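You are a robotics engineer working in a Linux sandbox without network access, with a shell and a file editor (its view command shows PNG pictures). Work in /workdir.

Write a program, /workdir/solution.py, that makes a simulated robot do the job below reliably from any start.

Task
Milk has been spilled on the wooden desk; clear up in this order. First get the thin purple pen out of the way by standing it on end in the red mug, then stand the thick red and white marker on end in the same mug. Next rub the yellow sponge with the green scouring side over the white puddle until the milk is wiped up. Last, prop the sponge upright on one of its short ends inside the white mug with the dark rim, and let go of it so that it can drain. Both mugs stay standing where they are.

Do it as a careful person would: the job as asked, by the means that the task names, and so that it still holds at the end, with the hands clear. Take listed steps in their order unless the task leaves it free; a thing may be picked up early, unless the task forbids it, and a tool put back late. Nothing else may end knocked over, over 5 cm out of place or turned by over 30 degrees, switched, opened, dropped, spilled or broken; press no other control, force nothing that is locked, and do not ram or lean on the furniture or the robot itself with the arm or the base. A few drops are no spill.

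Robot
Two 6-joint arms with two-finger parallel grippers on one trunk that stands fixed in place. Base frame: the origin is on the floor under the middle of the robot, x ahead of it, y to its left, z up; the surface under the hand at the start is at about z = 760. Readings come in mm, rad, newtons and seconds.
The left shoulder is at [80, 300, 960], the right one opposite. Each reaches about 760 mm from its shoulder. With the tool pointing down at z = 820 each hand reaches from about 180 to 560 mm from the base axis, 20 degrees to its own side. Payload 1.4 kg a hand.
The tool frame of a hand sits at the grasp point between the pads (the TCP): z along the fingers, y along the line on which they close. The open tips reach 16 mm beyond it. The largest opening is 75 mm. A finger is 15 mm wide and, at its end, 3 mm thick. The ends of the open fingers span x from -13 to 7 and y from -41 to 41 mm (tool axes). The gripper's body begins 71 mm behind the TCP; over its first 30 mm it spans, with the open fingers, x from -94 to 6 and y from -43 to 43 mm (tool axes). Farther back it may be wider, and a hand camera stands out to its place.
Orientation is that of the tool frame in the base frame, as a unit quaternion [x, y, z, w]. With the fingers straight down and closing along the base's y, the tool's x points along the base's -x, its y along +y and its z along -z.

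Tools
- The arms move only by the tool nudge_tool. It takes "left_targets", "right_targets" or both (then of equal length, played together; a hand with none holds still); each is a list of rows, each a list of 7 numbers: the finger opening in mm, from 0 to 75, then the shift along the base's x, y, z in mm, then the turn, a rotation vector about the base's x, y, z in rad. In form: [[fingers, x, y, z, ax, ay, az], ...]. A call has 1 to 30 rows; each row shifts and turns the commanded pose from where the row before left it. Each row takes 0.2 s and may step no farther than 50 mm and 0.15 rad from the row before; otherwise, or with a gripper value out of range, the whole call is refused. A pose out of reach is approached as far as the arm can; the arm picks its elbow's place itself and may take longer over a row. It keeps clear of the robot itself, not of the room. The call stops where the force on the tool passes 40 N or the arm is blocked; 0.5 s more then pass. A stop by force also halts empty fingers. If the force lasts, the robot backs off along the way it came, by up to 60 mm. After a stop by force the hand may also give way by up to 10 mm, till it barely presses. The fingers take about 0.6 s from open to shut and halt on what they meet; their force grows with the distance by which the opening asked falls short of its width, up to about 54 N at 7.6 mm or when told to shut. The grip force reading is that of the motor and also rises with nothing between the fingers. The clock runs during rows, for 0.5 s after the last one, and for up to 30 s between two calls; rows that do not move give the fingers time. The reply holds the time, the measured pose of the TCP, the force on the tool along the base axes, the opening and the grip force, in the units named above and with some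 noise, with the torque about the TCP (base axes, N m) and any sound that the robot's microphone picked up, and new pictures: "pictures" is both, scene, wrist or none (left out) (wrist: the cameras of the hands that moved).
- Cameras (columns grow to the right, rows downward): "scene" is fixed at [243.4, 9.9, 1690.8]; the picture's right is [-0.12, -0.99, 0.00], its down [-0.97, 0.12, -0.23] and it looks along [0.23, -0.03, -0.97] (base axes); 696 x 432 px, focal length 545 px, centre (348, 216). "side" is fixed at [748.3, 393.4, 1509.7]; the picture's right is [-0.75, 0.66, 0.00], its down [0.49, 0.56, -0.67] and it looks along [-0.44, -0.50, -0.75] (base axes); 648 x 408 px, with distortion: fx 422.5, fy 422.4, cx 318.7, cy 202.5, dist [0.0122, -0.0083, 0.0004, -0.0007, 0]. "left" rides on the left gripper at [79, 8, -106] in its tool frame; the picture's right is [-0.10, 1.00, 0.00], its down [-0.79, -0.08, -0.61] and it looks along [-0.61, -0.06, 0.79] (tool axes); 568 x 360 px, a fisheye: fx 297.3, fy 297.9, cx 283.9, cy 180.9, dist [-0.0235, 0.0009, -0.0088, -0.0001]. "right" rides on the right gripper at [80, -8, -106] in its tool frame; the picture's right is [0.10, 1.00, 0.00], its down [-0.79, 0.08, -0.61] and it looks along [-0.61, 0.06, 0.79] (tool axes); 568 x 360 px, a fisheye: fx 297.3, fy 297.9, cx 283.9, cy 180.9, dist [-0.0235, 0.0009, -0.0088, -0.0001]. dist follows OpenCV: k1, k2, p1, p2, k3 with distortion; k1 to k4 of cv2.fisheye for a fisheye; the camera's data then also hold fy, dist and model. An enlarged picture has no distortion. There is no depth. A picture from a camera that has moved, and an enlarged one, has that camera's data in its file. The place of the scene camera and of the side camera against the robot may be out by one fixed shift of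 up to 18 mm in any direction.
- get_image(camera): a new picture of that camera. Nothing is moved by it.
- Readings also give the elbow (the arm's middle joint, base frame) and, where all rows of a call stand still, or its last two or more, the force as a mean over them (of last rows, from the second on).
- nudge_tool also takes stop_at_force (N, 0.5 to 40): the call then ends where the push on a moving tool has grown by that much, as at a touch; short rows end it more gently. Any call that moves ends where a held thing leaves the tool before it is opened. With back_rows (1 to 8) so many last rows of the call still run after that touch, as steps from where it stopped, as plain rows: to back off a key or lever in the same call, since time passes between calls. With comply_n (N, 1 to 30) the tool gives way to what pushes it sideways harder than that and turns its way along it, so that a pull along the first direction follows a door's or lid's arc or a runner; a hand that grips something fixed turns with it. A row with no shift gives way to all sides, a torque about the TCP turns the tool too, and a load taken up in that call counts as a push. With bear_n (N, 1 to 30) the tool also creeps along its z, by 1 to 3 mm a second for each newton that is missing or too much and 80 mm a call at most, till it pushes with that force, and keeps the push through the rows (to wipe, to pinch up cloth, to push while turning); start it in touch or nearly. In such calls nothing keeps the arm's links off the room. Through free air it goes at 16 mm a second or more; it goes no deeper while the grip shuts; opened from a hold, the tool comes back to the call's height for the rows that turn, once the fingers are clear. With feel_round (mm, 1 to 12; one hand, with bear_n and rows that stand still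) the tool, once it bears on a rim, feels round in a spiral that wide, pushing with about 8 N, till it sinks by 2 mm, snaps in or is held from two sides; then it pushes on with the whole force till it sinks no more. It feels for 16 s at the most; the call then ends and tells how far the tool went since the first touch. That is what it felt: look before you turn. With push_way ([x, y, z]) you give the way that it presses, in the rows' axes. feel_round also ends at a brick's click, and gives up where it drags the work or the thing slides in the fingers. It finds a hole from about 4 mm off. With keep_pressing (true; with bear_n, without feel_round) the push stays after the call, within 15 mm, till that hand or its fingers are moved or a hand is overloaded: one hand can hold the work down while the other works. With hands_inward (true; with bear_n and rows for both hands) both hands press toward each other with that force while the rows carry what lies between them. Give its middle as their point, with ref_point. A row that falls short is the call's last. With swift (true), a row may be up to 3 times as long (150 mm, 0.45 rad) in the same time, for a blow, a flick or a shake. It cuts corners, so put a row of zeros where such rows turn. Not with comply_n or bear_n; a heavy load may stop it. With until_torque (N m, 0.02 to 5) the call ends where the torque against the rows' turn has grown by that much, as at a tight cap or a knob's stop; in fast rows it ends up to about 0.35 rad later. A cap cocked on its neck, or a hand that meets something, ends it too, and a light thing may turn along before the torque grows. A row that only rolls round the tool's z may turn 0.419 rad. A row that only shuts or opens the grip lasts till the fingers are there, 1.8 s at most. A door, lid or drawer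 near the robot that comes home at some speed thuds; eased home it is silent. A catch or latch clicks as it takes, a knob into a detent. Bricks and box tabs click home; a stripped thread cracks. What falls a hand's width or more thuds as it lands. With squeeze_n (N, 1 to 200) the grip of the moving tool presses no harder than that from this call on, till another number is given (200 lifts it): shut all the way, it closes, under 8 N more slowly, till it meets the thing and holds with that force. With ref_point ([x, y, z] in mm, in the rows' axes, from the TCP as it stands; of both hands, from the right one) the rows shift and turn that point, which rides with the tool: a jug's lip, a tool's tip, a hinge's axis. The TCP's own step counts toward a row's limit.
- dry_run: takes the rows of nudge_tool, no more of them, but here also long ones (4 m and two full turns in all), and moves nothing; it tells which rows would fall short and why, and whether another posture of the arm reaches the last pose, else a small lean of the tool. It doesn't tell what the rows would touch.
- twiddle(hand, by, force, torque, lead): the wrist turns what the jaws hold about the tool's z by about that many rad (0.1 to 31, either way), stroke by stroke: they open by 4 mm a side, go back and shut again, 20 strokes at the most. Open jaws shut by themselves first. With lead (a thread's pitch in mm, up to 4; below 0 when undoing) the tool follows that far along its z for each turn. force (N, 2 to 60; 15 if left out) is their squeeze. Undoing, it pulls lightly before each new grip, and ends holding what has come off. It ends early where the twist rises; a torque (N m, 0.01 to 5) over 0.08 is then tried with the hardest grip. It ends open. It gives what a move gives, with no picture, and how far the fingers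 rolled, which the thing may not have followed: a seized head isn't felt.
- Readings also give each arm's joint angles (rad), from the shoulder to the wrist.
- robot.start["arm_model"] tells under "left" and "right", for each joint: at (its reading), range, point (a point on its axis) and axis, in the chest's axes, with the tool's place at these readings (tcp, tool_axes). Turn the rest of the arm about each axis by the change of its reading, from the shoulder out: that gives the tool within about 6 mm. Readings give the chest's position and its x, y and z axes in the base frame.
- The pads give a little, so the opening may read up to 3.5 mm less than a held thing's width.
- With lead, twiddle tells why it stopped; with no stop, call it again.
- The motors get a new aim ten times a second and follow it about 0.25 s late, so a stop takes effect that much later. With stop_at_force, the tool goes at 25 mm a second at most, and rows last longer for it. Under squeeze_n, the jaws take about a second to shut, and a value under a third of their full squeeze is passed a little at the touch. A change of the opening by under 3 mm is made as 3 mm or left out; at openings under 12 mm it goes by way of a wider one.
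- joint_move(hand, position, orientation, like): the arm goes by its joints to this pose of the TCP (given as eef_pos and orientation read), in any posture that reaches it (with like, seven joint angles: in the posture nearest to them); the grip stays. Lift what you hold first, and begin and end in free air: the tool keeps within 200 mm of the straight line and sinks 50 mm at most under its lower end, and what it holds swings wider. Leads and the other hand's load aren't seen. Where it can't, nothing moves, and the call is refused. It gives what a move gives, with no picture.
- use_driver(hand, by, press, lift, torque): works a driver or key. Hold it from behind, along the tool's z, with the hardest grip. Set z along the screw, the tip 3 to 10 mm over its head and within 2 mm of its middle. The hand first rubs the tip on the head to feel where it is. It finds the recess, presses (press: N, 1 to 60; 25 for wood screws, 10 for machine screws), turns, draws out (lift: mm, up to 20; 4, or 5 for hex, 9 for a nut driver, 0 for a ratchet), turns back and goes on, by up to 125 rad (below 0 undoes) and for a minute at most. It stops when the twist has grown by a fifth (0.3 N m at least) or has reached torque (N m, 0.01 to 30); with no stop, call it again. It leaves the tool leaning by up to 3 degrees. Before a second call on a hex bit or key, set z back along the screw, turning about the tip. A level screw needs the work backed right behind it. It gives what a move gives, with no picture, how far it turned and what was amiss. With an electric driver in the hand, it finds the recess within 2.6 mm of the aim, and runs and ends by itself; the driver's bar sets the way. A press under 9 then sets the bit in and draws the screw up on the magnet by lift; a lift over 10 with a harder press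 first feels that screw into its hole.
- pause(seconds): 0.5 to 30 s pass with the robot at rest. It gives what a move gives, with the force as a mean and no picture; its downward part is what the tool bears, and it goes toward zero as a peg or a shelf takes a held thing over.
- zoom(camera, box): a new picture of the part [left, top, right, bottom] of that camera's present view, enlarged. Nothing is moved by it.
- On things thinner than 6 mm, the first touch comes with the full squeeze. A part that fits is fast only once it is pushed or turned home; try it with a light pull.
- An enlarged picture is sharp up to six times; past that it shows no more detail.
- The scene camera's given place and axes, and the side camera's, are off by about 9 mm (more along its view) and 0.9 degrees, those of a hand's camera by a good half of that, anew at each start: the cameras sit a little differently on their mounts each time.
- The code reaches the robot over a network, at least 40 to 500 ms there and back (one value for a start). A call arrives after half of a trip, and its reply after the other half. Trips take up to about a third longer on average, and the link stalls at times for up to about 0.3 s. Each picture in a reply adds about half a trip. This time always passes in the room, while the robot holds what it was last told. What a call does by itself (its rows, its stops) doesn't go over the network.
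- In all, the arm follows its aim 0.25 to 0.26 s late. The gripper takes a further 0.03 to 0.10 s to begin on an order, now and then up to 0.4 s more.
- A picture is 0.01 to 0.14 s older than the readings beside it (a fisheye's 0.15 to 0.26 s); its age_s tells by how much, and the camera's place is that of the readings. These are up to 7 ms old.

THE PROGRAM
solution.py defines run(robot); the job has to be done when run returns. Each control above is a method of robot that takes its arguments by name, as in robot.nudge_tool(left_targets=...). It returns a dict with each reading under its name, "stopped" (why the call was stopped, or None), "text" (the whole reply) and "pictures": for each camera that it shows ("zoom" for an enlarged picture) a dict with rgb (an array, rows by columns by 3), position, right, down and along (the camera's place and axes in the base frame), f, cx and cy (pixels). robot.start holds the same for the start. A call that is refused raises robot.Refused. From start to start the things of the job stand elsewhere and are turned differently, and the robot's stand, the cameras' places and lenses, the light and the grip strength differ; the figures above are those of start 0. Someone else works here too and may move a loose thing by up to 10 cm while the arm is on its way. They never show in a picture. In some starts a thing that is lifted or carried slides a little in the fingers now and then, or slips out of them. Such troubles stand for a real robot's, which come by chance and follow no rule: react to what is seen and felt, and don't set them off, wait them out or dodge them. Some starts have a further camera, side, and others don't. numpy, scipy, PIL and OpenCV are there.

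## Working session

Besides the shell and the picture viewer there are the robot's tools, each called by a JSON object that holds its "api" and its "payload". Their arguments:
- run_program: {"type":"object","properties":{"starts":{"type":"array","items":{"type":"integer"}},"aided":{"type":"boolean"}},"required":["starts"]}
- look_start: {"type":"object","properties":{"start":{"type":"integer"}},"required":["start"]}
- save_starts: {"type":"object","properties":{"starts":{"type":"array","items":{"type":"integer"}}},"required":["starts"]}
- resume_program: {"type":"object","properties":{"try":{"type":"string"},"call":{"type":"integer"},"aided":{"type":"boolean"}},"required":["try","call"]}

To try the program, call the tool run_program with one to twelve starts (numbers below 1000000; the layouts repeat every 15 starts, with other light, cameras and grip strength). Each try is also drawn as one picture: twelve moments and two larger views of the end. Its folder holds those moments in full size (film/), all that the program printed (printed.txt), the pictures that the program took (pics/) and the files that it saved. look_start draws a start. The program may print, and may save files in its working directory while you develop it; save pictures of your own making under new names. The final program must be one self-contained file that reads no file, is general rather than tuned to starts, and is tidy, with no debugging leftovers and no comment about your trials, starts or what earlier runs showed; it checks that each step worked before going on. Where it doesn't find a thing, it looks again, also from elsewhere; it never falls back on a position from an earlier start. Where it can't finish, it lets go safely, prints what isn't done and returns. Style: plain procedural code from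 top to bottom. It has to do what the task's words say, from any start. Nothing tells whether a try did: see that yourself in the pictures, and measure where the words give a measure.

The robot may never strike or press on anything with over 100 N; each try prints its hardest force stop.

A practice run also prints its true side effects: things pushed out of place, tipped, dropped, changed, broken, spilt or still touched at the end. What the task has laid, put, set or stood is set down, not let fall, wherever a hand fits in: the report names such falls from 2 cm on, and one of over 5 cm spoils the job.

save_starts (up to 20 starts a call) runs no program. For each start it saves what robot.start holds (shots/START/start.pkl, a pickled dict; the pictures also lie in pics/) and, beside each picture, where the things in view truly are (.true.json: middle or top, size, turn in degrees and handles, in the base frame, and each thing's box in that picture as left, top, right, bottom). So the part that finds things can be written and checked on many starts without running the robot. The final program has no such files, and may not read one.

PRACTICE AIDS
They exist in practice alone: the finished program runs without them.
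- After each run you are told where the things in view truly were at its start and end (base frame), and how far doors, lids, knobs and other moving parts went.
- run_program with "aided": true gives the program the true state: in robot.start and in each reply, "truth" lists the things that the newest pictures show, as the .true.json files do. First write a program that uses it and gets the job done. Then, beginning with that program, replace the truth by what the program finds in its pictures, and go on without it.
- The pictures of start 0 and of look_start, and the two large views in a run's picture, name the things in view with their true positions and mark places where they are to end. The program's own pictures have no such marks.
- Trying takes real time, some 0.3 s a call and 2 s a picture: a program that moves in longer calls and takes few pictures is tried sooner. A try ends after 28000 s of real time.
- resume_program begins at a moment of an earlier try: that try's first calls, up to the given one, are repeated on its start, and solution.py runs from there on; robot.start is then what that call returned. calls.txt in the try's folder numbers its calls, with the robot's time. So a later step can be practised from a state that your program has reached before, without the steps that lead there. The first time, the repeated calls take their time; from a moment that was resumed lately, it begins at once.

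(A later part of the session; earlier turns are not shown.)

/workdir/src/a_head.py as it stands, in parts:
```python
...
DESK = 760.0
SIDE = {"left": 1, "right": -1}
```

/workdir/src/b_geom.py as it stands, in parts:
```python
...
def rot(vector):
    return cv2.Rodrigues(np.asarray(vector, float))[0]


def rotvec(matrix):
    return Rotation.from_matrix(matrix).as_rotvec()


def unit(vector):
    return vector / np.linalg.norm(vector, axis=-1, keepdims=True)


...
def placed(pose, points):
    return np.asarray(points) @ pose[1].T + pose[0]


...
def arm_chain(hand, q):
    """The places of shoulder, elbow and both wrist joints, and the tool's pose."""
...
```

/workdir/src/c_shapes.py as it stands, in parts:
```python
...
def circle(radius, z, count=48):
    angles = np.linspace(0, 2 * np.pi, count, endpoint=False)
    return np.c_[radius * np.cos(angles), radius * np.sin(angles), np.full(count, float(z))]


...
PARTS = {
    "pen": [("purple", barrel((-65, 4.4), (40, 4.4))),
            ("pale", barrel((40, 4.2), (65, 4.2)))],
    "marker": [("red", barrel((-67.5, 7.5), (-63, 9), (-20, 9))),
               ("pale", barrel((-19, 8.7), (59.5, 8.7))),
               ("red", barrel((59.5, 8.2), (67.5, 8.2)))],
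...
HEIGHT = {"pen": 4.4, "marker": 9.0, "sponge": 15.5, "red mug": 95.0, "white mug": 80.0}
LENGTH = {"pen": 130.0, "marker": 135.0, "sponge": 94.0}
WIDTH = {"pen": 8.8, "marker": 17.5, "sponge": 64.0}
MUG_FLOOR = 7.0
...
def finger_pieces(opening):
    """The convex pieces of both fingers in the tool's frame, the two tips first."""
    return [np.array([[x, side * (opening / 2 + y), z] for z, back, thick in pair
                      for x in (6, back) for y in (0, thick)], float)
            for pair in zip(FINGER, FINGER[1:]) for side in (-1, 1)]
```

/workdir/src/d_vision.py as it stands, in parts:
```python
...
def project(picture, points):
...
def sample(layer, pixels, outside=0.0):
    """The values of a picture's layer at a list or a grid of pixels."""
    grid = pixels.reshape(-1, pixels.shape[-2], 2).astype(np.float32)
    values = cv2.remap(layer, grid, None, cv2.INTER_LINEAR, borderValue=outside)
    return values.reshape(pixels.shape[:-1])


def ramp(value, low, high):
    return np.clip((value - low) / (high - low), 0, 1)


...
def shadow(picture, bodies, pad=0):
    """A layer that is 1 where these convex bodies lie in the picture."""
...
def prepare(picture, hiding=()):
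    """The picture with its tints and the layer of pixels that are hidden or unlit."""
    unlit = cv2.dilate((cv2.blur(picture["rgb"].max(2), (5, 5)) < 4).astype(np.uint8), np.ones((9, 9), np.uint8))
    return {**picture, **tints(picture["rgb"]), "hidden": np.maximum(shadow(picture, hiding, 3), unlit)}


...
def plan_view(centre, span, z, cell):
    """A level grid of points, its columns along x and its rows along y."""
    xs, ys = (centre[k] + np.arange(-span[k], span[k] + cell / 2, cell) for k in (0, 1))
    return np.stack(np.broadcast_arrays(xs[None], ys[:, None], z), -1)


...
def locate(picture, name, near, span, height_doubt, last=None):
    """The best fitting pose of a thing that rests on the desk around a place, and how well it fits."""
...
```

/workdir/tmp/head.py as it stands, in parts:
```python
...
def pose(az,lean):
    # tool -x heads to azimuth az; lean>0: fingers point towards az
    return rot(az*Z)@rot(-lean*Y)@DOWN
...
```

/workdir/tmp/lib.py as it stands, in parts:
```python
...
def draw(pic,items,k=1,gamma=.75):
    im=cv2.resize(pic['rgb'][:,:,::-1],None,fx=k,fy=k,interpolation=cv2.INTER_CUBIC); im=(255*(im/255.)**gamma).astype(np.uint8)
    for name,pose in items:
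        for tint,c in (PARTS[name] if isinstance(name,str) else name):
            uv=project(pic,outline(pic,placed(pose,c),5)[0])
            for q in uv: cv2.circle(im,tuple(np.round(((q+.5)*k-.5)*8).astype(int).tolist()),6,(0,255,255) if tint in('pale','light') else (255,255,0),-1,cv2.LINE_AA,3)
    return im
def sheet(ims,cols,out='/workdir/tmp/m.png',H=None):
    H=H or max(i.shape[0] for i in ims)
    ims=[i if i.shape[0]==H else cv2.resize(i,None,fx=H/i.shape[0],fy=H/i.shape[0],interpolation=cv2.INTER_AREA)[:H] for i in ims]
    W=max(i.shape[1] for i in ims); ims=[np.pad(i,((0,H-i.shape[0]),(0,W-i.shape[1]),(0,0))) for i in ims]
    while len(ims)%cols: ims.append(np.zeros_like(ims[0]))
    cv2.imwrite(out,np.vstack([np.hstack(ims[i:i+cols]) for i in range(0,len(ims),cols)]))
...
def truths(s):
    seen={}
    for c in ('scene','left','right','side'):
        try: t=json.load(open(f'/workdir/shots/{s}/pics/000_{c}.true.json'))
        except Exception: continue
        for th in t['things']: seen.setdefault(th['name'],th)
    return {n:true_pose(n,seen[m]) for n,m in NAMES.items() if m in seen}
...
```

```bash
cd /workdir; cat >> src/c_shapes.py <<'E'
def box(low, high):
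    return np.array([[x, y, z] for x in (low[0], high[0]) for y in (low[1], high[1]) for z in (low[2], high[2])], float)


def hand_pieces(opening):
    """The convex pieces of the whole hand: fingers, rail, block, motor, stalk and camera."""
    return finger_pieces(opening) + [box((-94, -43, -90), (6, 43, -64)), box((-92, -18, -108), (-72, 18, -85)),
                                     box((-73, -29, -190), (-15, 29, -90)), box((-15, -12, -126), (80, 12, -114)),
                                     box((77, -21, -131), (102, 21, -103))]


def body_of(name, pose):
    return [placed(pose, corners) for _, corners in PARTS[name]]


def handle_points(name, pose):
    """Points along the upper bow of a mug's handle, which lies on the mug's x."""
    return placed(pose, [[47, 0, -15], [55, 0, -15], [62, 0, -19], [68, 0, -27], [70, 0, -38]])


E
cat >> src/d_vision.py <<'E'
def with_handle(picture, name, pose):
    """A mug's level pose, turned so that its x points to the handle."""
    own = shadow(picture, body_of(name, pose), 1)
    layer = np.where(np.maximum(own, picture["hidden"]) > 0, 0.45, picture["red" if name == "red mug" else "pale"])
    poses = [(pose[0], rot(yaw * Z)) for yaw in np.radians(np.arange(0, 360, 4))]
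    scores = sample(layer.astype(np.float32), project(picture, [handle_points(name, p) for p in poses])).mean(1)
    return poses[sum(np.roll(scores, shift) for shift in range(-2, 3)).argmax()]


def standing_rod(picture, name, mug):
    """The pose in which a rod best seems to stand in the red mug, and how much of its colour shows there."""
    length, eye, rim = LENGTH[name], picture["position"], mug[0]
    spots = plan_view((0, 0), (32, 32), 0, 4).reshape(-1, 3)
    spots = spots[np.linalg.norm(spots, axis=1) < 36 - WIDTH[name] / 2]
    feet = (rim + spots[::2] - (HEIGHT["red mug"] - MUG_FLOOR) * Z)[:, None]
    axes = unit(rim + spots - feet).reshape(-1, 3)
    feet = np.repeat(feet[:, 0], len(spots), 0)
    heights = np.linspace(3, length - 3, 18)
    points = feet[:, None] + axes[:, None] * heights[:, None]
    crossing = eye + (points - eye) * (rim[2] - eye[2]) / (points[..., 2:] - eye[2])
    pixels = project(picture, points)
    seen = (points[..., 2] > rim[2]) | (np.linalg.norm(crossing - rim, axis=-1) < 34)
    seen &= sample(picture["hidden"], pixels, 1.0) < 0.5
    tint = PARTS[name][0][0]
    layer = picture[tint]
    if tint == "red":
        own = shadow(picture, body_of("red mug", mug) + [handle_points("red mug", mug)], 4)
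        layer = layer * (1 - 0.5 * (own - shadow(picture, [placed(mug, circle(34, 0))])))
    colour = 2 * ramp(sample(layer, pixels), 0.2, 0.7) - 1
    stride = np.linalg.norm(pixels[:, -1] - pixels[:, 0], axis=1) * np.linalg.norm(rim - eye) / picture["f"] / len(heights)
    fits = []
    for up in (1, -1):
        along = up * (heights - length / 2)
        coloured = np.any([(along > c[:, 0].min()) & (along < c[:, 0].max()) for t, c in PARTS[name] if t == tint], 0)
        scores = (seen * np.where(coloured, colour, -0.25 * colour)).sum(1) * (stride + 1)
        best = scores.argmax()
        axis = up * axes[best]
        side = unit(np.cross(X, axis))
        shown = (seen[best] & coloured & (colour[best] > 0)).sum() / max((seen[best] & coloured).sum(), 1)
        fits.append((scores[best], (feet[best] + axes[best] * length / 2, np.c_[axis, side, np.cross(axis, side)]), shown))
    return max(fits, key=lambda fit: fit[0])[1:]


def white_patches(picture, centre, span, things):
    """The whitish patches on the bare desk around a place: each as its points and its whiteness."""
    cell = 1.5
    grid = plan_view(centre, span, DESK, cell)
    pixels = project(picture, grid)
    covered = sample(np.maximum(picture["hidden"], shadow(picture, things, 4)), pixels, 1.0) > 0.5
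    red, _, blue = (sample(layer, pixels) + 8 for layer in cv2.split(picture["rgb"].astype(np.float32)))
    blueness = blue / red
    wood = (blueness < 0.75) & ~covered
    wood_blueness, wood_red = np.median(blueness[wood]), np.median(red[wood])
    whiteness = ramp(blueness, wood_blueness, 0.95) * ramp(red / wood_red, 0.7, 0.95) * ~covered
    count, labels = cv2.connectedComponents((whiteness > 0.5).astype(np.uint8))
    patches = []
    for label in range(1, count):
        inside = labels == label
        if not (inside[[0, -1]].any() or inside[:, [0, -1]].any()):
            patches.append((grid[inside], (blue[inside] / wood_red / wood_blueness).mean()))
    return patches


def tall_spots(picture):
    """Points on the big things that are not bare wood, such as the machines on the desk."""
    grid = plan_view((650, 0), (300, 550), DESK + 65, 5)
    pixels = project(picture, grid)
    red, _, blue = (sample(layer, pixels) + 8 for layer in cv2.split(picture["rgb"].astype(np.float32)))
    other = ((blue > 0.74 * red) & (sample(picture["hidden"], pixels, 1.0) < 0.5)).astype(np.uint8)
    other = cv2.morphologyEx(other, cv2.MORPH_CLOSE, np.ones((3, 3), np.uint8))
    cores = (cv2.blur(other.astype(np.float32), (23, 23)) > 0.85).astype(np.uint8)
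    solid = other & cv2.dilate(cores, np.ones((25, 25), np.uint8))
    solid = cv2.morphologyEx(solid, cv2.MORPH_OPEN, np.ones((5, 5), np.uint8))
    solid = cv2.erode(solid, np.ones((3, 3), np.uint8))
    return grid[::3, ::3][solid[::3, ::3] > 0]


E
cat > tmp/q.py <<'E'
from lib import *
import time
def arms(d):
    out=[]
    for h in SIDE:
        links,t=arm_chain(h,np.delete(d[h+'_joint angles'],2))
        out+=[np.vstack([box(a-55,a+55),box(b-55,b+55)]) for a,b in zip(links,links[1:])]+[placed(t,(c-c.mean(0))*1.0+c.mean(0)+np.sign(c-c.mean(0))*18) for c in hand_pieces(75)]
    return out
ims=[]
for s in range(20):
    d=pickle.load(open(f'shots/{s}/start.pkl','rb')); T=truths(s)
    p=prepare(d['pictures']['scene'],arms(d)); D={}
    for n in PARTS: D[n]=locate(p,n,T[n][0],(40,40),1)[0]
    for n in ('red mug','white mug'): D[n]=with_handle(p,n,D[n])
    th=[b for n in D for b in body_of(n,D[n])]+[np.vstack([box(q-9,q+9) for q in handle_points(n,D[n])]) for n in ('red mug','white mug')]
    t0=time.time(); W=white_patches(p,(500,0),(220,420),th); W.sort(key=lambda w:-len(w[0])); t1=time.time()
    print(s,[round(np.degrees(rotvec(D[n][1]@T[n][1].T)[2])) for n in ('red mug','white mug')],[(len(w[0])*2.25,w[0].mean(0)[:2].round().tolist(),round(float(w[1]),1)) for w in W[:4]],round(t1-t0,2))
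    im=draw(p,D.items()); im[p['hidden']>0]//=2
    for q in project(p,tall_spots(p)): cv2.circle(im,tuple(q.astype(int).tolist()),1,(0,0,255),-1)
    for w in W:
        for q in project(p,w[0][::5]): cv2.circle(im,tuple(q.astype(int).tolist()),0,(255,0,0),-1)
    ims.append(label(im,str(s)))
sheet(ims[:12],3,H=380); sheet(ims[12:],3,'tmp/m1.png',H=380)
E
python3 tmp/q.py
```

```text
0 [0, 3] [(5001.75, [489.0, -72.0], 2.8), (868.5, [332.0, -331.0], 1.6), (699.75, [659.0, 335.0], 2.9), (672.75, [658.0, 297.0], 2.6)] 0.02
1 [4, 7] [(4772.25, [425.0, -168.0], 2.8), (657.0, [698.0, -99.0], 2.4), (648.0, [700.0, -181.0], 2.4), (641.25, [651.0, -84.0], 1.8)] 0.02
2 [-4, -2] [(4270.5, [417.0, -164.0], 2.4), (657.0, [684.0, -100.0], 2.1), (641.25, [684.0, -141.0], 2.2), (636.75, [682.0, -264.0], 2.1)] 0.02
3 [0, -1] [(4914.0, [408.0, -69.0], 2.8), (2256.75, [648.0, -79.0], 1.9), (690.75, [697.0, -152.0], 2.4), (690.75, [697.0, -70.0], 2.4)] 0.02
4 [0, 6] [(4380.75, [478.0, -159.0], 2.3), (1053.0, [603.0, 163.0], 2.1), (627.75, [623.0, 162.0], 2.4), (238.5, [499.0, 270.0], 1.4)] 0.02
5 [-5, 3] [(4284.0, [414.0, -81.0], 2.7), (663.75, [696.0, -161.0], 2.4), (654.75, [695.0, 1.0], 2.5), (648.0, [696.0, -80.0], 2.5)] 0.02
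6 [-4, -50] [(4920.75, [408.0, -130.0], 2.4), (1901.25, [554.0, 234.0], 1.9), (636.75, [673.0, -134.0], 2.1), (623.25, [674.0, -51.0], 2.1)] 0.02
7 [2, 65] [(4864.5, [412.0, -117.0], 2.5), (2115.0, [651.0, -75.0], 2.0), (672.75, [699.0, -22.0], 2.2), (666.0, [699.0, -63.0], 2.2)] 0.02
8 [0, -17] [(5019.75, [449.0, -152.0], 2.7), (2144.25, [682.0, -164.0], 1.8), (675.0, [606.0, 209.0], 2.4), (670.5, [607.0, 171.0], 2.4)] 0.02
9 [0, 171] [(4761.0, [426.0, -69.0], 2.6), (1662.75, [664.0, -23.0], 2.0), (562.5, [593.0, 254.0], 2.1), (429.75, [660.0, 290.0], 2.0)] 0.02
10 [2, 2] [(4326.75, [415.0, -74.0], 2.7), (1926.0, [648.0, -90.0], 1.8), (677.25, [696.0, -77.0], 2.4), (663.75, [698.0, 6.0], 2.4)] 0.02
11 [-2, 5] [(4896.0, [439.0, -111.0], 2.8), (1804.5, [685.0, -62.0], 1.9), (609.75, [609.0, 213.0], 2.1), (472.5, [678.0, 244.0], 2.1)] 0.02
12 [0, -4] [(4115.25, [415.0, -72.0], 2.6), (2290.5, [651.0, -82.0], 1.9), (668.25, [698.0, -152.0], 2.4), (661.5, [699.0, -72.0], 2.4)] 0.02
13 [3, -5] [(4581.0, [448.0, -81.0], 2.2), (657.0, [597.0, 342.0], 2.3), (630.0, [597.0, 304.0], 2.2), (598.5, [598.0, 265.0], 2.1)] 0.02
14 [0, -1] [(4677.75, [422.0, -138.0], 2.6), (594.0, [693.0, -219.0], 2.1), (587.25, [693.0, -139.0], 2.2), (585.0, [694.0, -58.0], 2.3)] 0.02
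15 [0, 3] [(4848.75, [459.0, -70.0], 2.7), (1253.25, [600.0, 249.0], 2.0), (605.25, [608.0, 249.0], 2.2), (537.75, [606.0, 286.0], 2.5)] 0.02
16 [0, -69] [(5046.75, [427.0, -197.0], 2.7), (1635.75, [659.0, -215.0], 1.7), (715.5, [707.0, -169.0], 2.2), (711.0, [707.0, -209.0], 2.2)] 0.02
17 [0, 2] [(4461.75, [410.0, -183.0], 2.2), (1514.25, [576.0, 132.0], 1.8), (864.0, [426.0, 229.0], 1.4), (652.5, [679.0, -273.0], 1.9)] 0.02
18 [0, -1] [(5087.25, [418.0, -95.0], 2.8), (2184.75, [668.0, -98.0], 1.9), (578.25, [596.0, 234.0], 2.3), (463.5, [666.0, 271.0], 2.3)] 0.02
19 [0, 70] [(4367.25, [453.0, -192.0], 2.4), (666.0, [615.0, 362.0], 2.7), (659.25, [615.0, 324.0], 2.6), (650.25, [615.0, 173.0], 2.2)] 0.02
```

View /workdir/tmp/m.png

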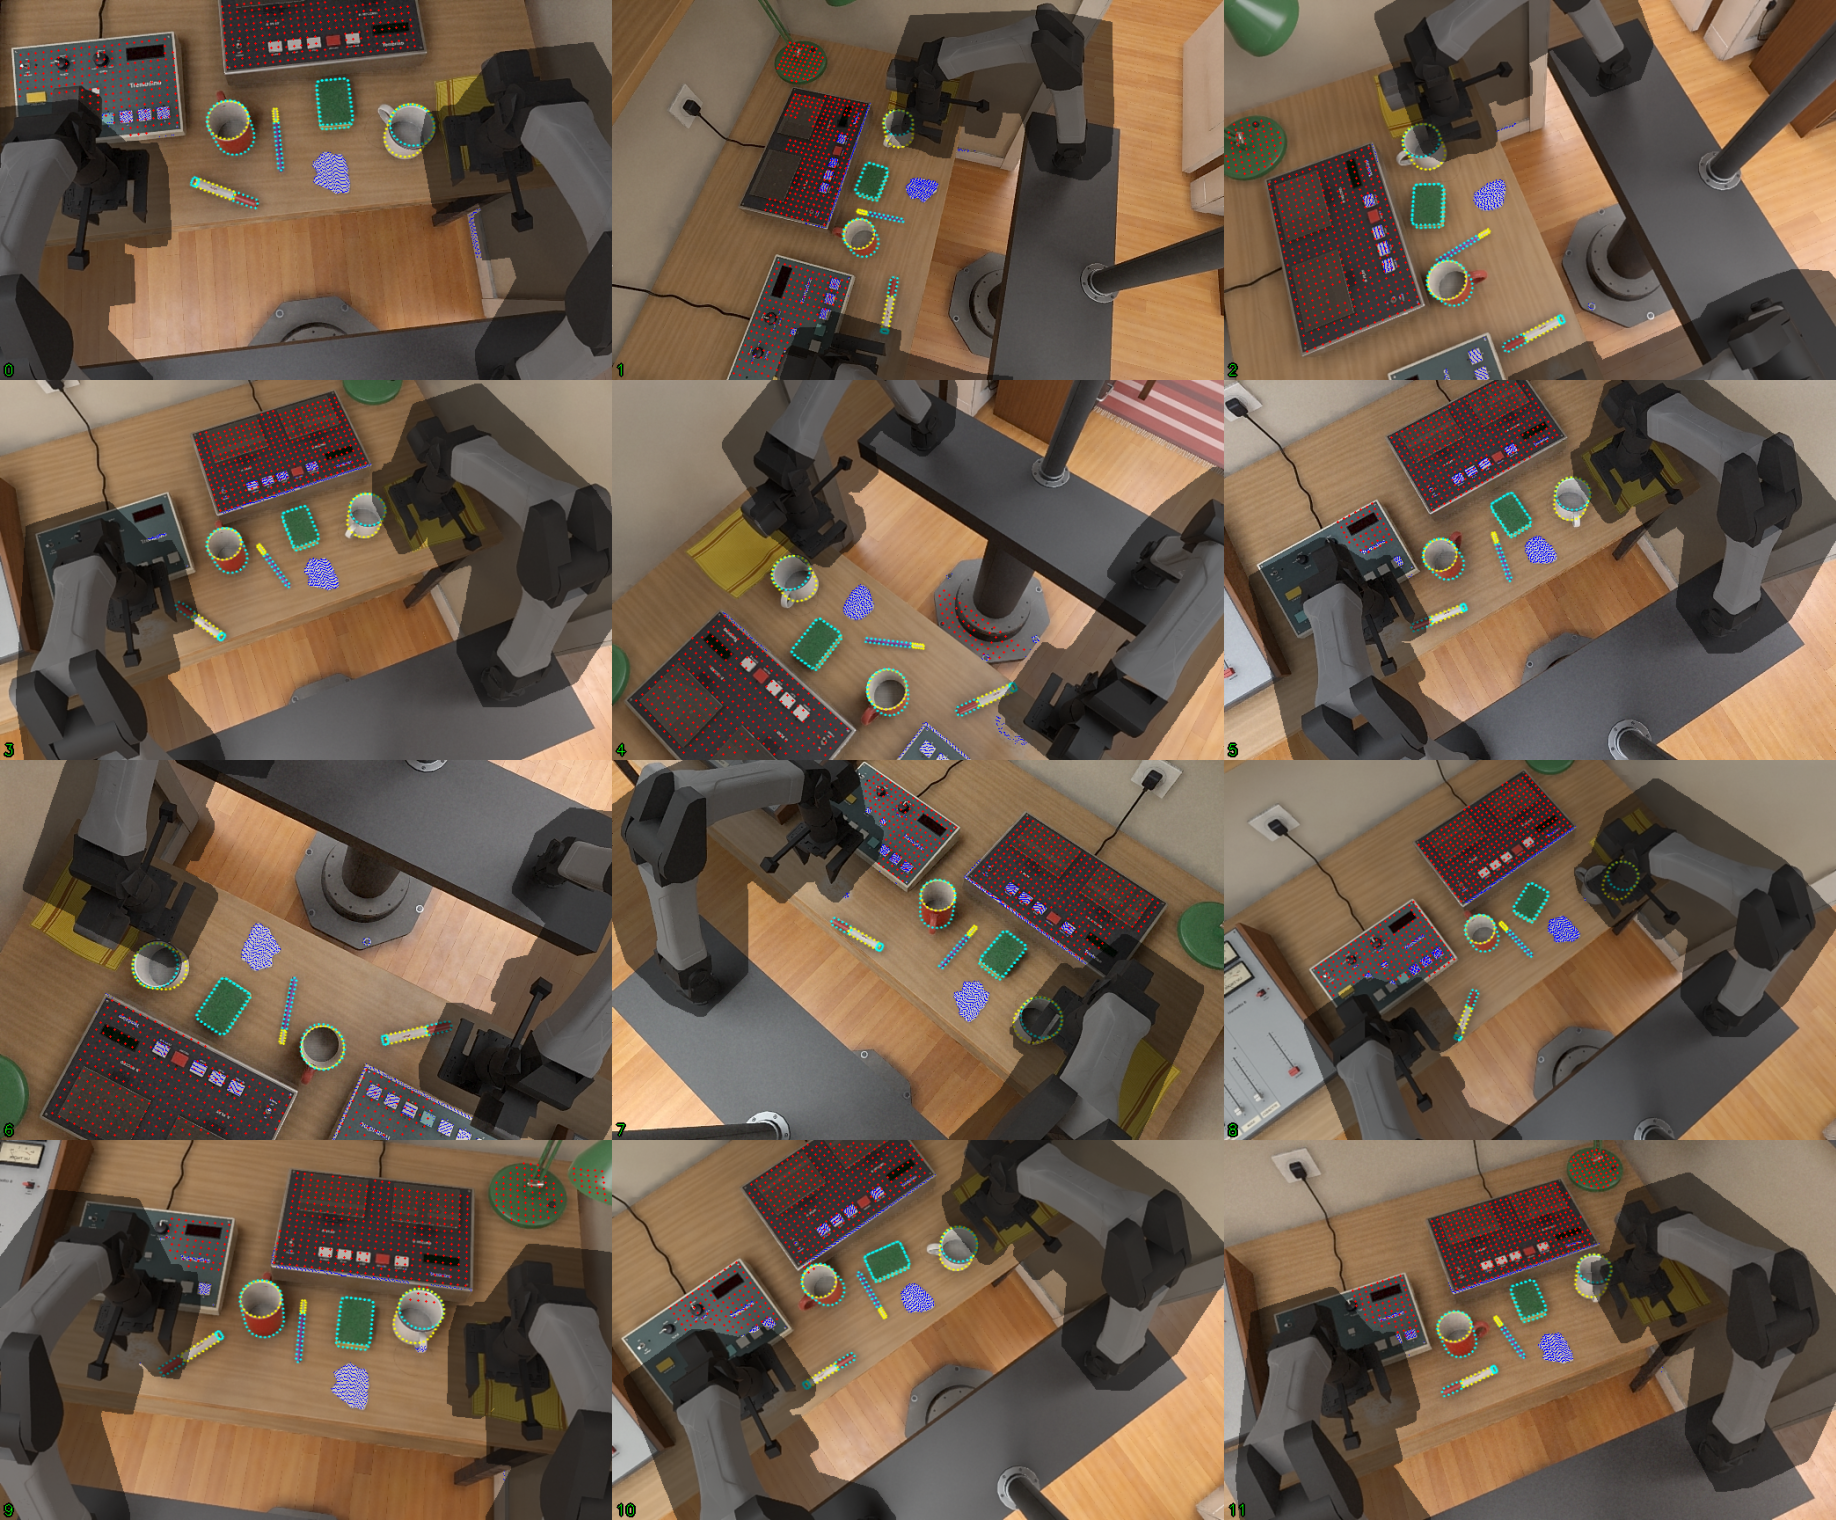

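```bash
cd /workdir; ls -la . src tmp runs | head -100; cat src/a_head.py src/b_geom.py src/c_shapes.py
```

```text
.:
total 56
drwxr-xr-x  8 agent agent  4096 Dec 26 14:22 .
drwxr-xr-x 22 root  root   4096 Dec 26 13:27 ..
drwxr-xr-x  2 agent agent  4096 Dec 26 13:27 pics
drwxr-xr-x 10 agent agent  4096 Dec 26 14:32 runs
drwxr-xr-x 22 agent agent  4096 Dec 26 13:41 shots
-rw-r--r--  1 agent agent 22956 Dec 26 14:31 solution.py
drwxr-xr-x  2 agent agent  4096 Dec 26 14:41 src
drwxr-xr-x  3 agent agent  4096 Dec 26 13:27 start0
drwxr-xr-x  2 agent agent  4096 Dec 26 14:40 tmp

runs:
total 40
drwxr-xr-x 10 agent agent 4096 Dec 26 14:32 .
drwxr-xr-x  8 agent agent 4096 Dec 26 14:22 ..
drwxr-xr-x  4 agent agent 4096 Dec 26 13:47 002_start0
drwxr-xr-x  4 agent agent 4096 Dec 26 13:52 003_start0
drwxr-xr-x  4 agent agent 4096 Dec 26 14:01 004_start0
drwxr-xr-x  4 agent agent 4096 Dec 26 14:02 004_start3
drwxr-xr-x  4 agent agent 4096 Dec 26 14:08 005_start0
drwxr-xr-x  4 agent agent 4096 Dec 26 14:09 005_start1
drwxr-xr-x  4 agent agent 4096 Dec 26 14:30 006_start0
drwxr-xr-x  4 agent agent 4096 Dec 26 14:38 007_start0

src:
total 40
drwxr-xr-x 2 agent agent  4096 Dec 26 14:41 .
drwxr-xr-x 8 agent agent  4096 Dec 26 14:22 ..
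-rw-r--r-- 1 agent agent   347 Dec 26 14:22 a_head.py
-rw-r--r-- 1 agent agent  3272 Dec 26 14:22 b_geom.py
-rw-r--r-- 1 agent agent  3275 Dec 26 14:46 c_shapes.py
-rw-r--r-- 1 agent agent 15858 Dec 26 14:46 d_vision.py
-rw-r--r-- 1 agent agent  2793 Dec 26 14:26 e_motion.py

tmp:
total 18812
drwxr-xr-x 2 agent agent    4096 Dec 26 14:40 .
drwxr-xr-x 8 agent agent    4096 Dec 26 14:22 ..
-rw-r--r-- 1 agent agent    2231 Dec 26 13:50 base.py
-rw-r--r-- 1 agent agent     669 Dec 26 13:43 camlib.py
-rw-r--r-- 1 agent agent    1315 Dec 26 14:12 cols.py
-rw-r--r-- 1 agent agent    3540 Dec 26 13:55 exp1.py
-rw-r--r-- 1 agent agent    1400 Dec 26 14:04 exp2.py
-rw-r--r-- 1 agent agent    3243 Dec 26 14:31 exp3.py
-rw-r--r-- 1 agent agent    1096 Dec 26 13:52 grid.py
-rw-r--r-- 1 agent agent    4335 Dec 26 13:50 head.py
-rw-r--r-- 1 agent agent    2492 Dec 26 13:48 kin.py
-rw-r--r-- 1 agent agent     762 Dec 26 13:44 kin0.py
-rw-r--r-- 1 agent agent    2345 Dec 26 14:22 lib.py
-rw-r--r-- 1 agent agent     851 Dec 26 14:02 lm.py
-rw-r--r-- 1 agent agent 4162284 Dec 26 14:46 m.png
-rw-r--r-- 1 agent agent 2694287 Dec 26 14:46 m1.png
-rw-r--r-- 1 agent agent    1062 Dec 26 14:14 meas.py
-rw-r--r-- 1 agent agent     612 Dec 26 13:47 mont.py
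-rw-r--r-- 1 agent agent 3216657 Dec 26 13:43 ov.png
-rw-r--r-- 1 agent agent     964 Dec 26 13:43 ov.py
-rw-r--r-- 1 agent agent    1403 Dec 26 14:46 q.py
-rw-r--r-- 1 agent agent    1241 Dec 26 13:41 sheet.py
-rw-r--r-- 1 agent agent 2742328 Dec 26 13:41 sheet0.png
-rw-r--r-- 1 agent agent 2770761 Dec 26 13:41 sheet1.png
-rw-r--r-- 1 agent agent 2722075 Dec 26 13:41 sheet2.png
-rw-r--r-- 1 agent agent  850634 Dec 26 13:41 sheet3.png
-rw-r--r-- 1 agent agent    1070 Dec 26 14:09 sysid.py
-rw-r--r-- 1 agent agent     889 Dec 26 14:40 t_scene.py
"""Stand the pen and the marker in the red mug, wipe up the milk, stand the sponge in the white mug.

Lengths are in mm, angles in rad. A pose is a pair (position, rotation matrix) in the base frame.
"""
import cv2
import numpy as np
from scipy.spatial.transform import Rotation

X, Y, Z = np.eye(3)
DESK = 760.0
SIDE = {"left": 1, "right": -1}


# ---------------------------------------------------------------- geometry and arm kinematics

JOINT_RANGE = np.array([[-2.583, 3.019], [-1.536, 2.059], [0.035, 3.054],
                        [-1.536, 1.536], [0.035, 3.107], [-2.059, 2.059]])
UPPER_ARM = 264.0
FOREARM = np.array([245.0, 0, 60])
WRIST_LINK = 74.0
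WRIST_TO_TCP = np.array([44.0, 0, 166.3])
FINGERS_DOWN = np.diag([-1.0, 1, -1])


def rot(vector):
    return cv2.Rodrigues(np.asarray(vector, float))[0]


def rotvec(matrix):
    return Rotation.from_matrix(matrix).as_rotvec()


def unit(vector):
    return vector / np.linalg.norm(vector, axis=-1, keepdims=True)


def heading(angle):
    return np.array([np.cos(angle), np.sin(angle), 0])


def bearing(vector):
    return np.arctan2(vector[1], vector[0])


def compose(a, b):
    return a[0] + a[1] @ b[0], a[1] @ b[1]


def invert(pose):
    return -pose[1].T @ pose[0], pose[1].T


def moved(pose, shift):
    return pose[0] + shift, pose[1]


def placed(pose, points):
    return np.asarray(points) @ pose[1].T + pose[0]


def attitude(azimuth, lean):
    """Tool axes with -x heading to the azimuth and the fingers leaning that way from straight down."""
    return rot(azimuth * Z) @ rot(-lean * Y) @ FINGERS_DOWN


def arm_chain(hand, q):
    """The places of shoulder, elbow and both wrist joints, and the tool's pose."""
    side = SIDE[hand]
    axes = rot(-side * q[0] * Z)
    shoulder = np.array([60.0, 300 * side, 960]) + 20 * axes[:, 0]
    axes = axes @ rot(q[1] * Y)
    elbow = shoulder + UPPER_ARM * axes[:, 2]
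    axes = axes @ rot((q[2] - np.pi / 2) * Y)
    cuff = elbow + axes @ FOREARM
    axes = axes @ rot((q[3] - np.pi / 2) * Y)
    wrist = cuff - WRIST_LINK * axes[:, 2]
    axes = axes @ rot(side * (q[4] - np.pi / 2) * X) @ rot(side * q[5] * Z) @ FINGERS_DOWN
    return [shoulder, elbow, cuff, wrist], (wrist + axes @ WRIST_TO_TCP, axes)


def joints_for(hand, pose):
    """The joint angles that give a tool pose, or None where it is too far away."""
    side = SIDE[hand]
    wrist = pose[0] - pose[1] @ WRIST_TO_TCP - [60, 300 * side, 960]
    yaw = bearing(wrist)
    axes = rot(-yaw * Z) @ pose[1]
    pitch = np.arctan2(-axes[2, 2], axes[0, 2])
    out = np.hypot(wrist[0], wrist[1]) - 20 - WRIST_LINK * np.cos(pitch)
    up = wrist[2] + WRIST_LINK * np.sin(pitch)
    forearm = np.linalg.norm(FOREARM)
    cosine = (out ** 2 + up ** 2 - UPPER_ARM ** 2 - forearm ** 2) / (2 * UPPER_ARM * forearm)
    if abs(cosine) > 1:
        return None
    bend = np.arccos(cosine)
    shoulder = np.arctan2(out, up) - np.arctan2(forearm * np.sin(bend), UPPER_ARM + forearm * cosine)
    elbow = bend + np.arctan2(FOREARM[2], FOREARM[0])
    rest = rot((np.pi / 2 - pitch) * Y) @ axes @ FINGERS_DOWN
    return np.array([-side * yaw, shoulder, elbow, pitch - shoulder - elbow + np.pi / 2,
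                     side * np.arctan2(-rest[1, 2], rest[2, 2]) + np.pi / 2,
                     side * np.arctan2(-rest[0, 1], rest[0, 0])])


def slack(hand, pose):
    """How far the joints stay from their limits, and the elbow from being straight, in this pose."""
    q = joints_for(hand, pose)
    if q is None:
        return -1.0
    return min((q - JOINT_RANGE[:, 0]).min(), (JOINT_RANGE[:, 1] - q).min(), 0.7 * (q[2] - 0.45))


# ---------------------------------------------------------------- shapes

def circle(radius, z, count=48):
    angles = np.linspace(0, 2 * np.pi, count, endpoint=False)
    return np.c_[radius * np.cos(angles), radius * np.sin(angles), np.full(count, float(z))]


def barrel(*sections):
    """Corners of a round body along x, from its sections (x, radius)."""
    return np.vstack([circle(radius, x, 20)[:, [2, 0, 1]] for x, radius in sections])


def slab(length, width, corner, low, high):
    """Corners of a block with rounded upright edges."""
    arc = circle(corner, 0, 16)
    rim = np.vstack([arc + [sx * (length / 2 - corner), sy * (width / 2 - corner), 0]
                     for sx in (-1, 1) for sy in (-1, 1)])
    rim = rim[cv2.convexHull(rim[:, :2].astype(np.float32), returnPoints=False).ravel()]
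    return np.vstack([rim + low * Z, rim + high * Z])


# Each thing is a list of convex parts with their tints, and the height of its origin over the desk.
PARTS = {
    "pen": [("purple", barrel((-65, 4.4), (40, 4.4))),
            ("pale", barrel((40, 4.2), (65, 4.2)))],
    "marker": [("red", barrel((-67.5, 7.5), (-63, 9), (-20, 9))),
               ("pale", barrel((-19, 8.7), (59.5, 8.7))),
               ("red", barrel((59.5, 8.2), (67.5, 8.2)))],
    "sponge": [("green", slab(94, 64, 8, 9, 15.5)),
               ("foam", slab(94, 64, 8, -15.5, 15.5))],
    "red mug": [("pale", circle(37.5, 0)),
                ("red", np.vstack([circle(39, 0), circle(39, -92)]))],
    "white mug": [("rim", circle(41.3, -1.5)),
                  ("pale", np.vstack([circle(42, -1.5), circle(40.5, -74), circle(36, -80)]))],
}
HEIGHT = {"pen": 4.4, "marker": 9.0, "sponge": 15.5, "red mug": 95.0, "white mug": 80.0}
LENGTH = {"pen": 130.0, "marker": 135.0, "sponge": 94.0}
WIDTH = {"pen": 8.8, "marker": 17.5, "sponge": 64.0}
MUG_FLOOR = 7.0
FINGERTIP = np.array([6.0, 0, 16])

# Sections of a finger across the tool's z: z, the x of its back edge, its thickness.
FINGER = [(16, -6, 3), (0, -20, 5.5), (-22, -37, 13), (-45, -72, 26), (-71, -94, 28)]


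def finger_pieces(opening):
    """The convex pieces of both fingers in the tool's frame, the two tips first."""
    return [np.array([[x, side * (opening / 2 + y), z] for z, back, thick in pair
                      for x in (6, back) for y in (0, thick)], float)
            for pair in zip(FINGER, FINGER[1:]) for side in (-1, 1)]


def box(low, high):
    return np.array([[x, y, z] for x in (low[0], high[0]) for y in (low[1], high[1]) for z in (low[2], high[2])], float)


def hand_pieces(opening):
    """The convex pieces of the whole hand: fingers, rail, block, motor, stalk and camera."""
    return finger_pieces(opening) + [box((-94, -43, -90), (6, 43, -64)), box((-92, -18, -108), (-72, 18, -85)),
                                     box((-73, -29, -190), (-15, 29, -90)), box((-15, -12, -126), (80, 12, -114)),
                                     box((77, -21, -131), (102, 21, -103))]


def body_of(name, pose):
    return [placed(pose, corners) for _, corners in PARTS[name]]


def handle_points(name, pose):
    """Points along the upper bow of a mug's handle, which lies on the mug's x."""
    return placed(pose, [[47, 0, -15], [55, 0, -15], [62, 0, -19], [68, 0, -27], [70, 0, -38]])
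```

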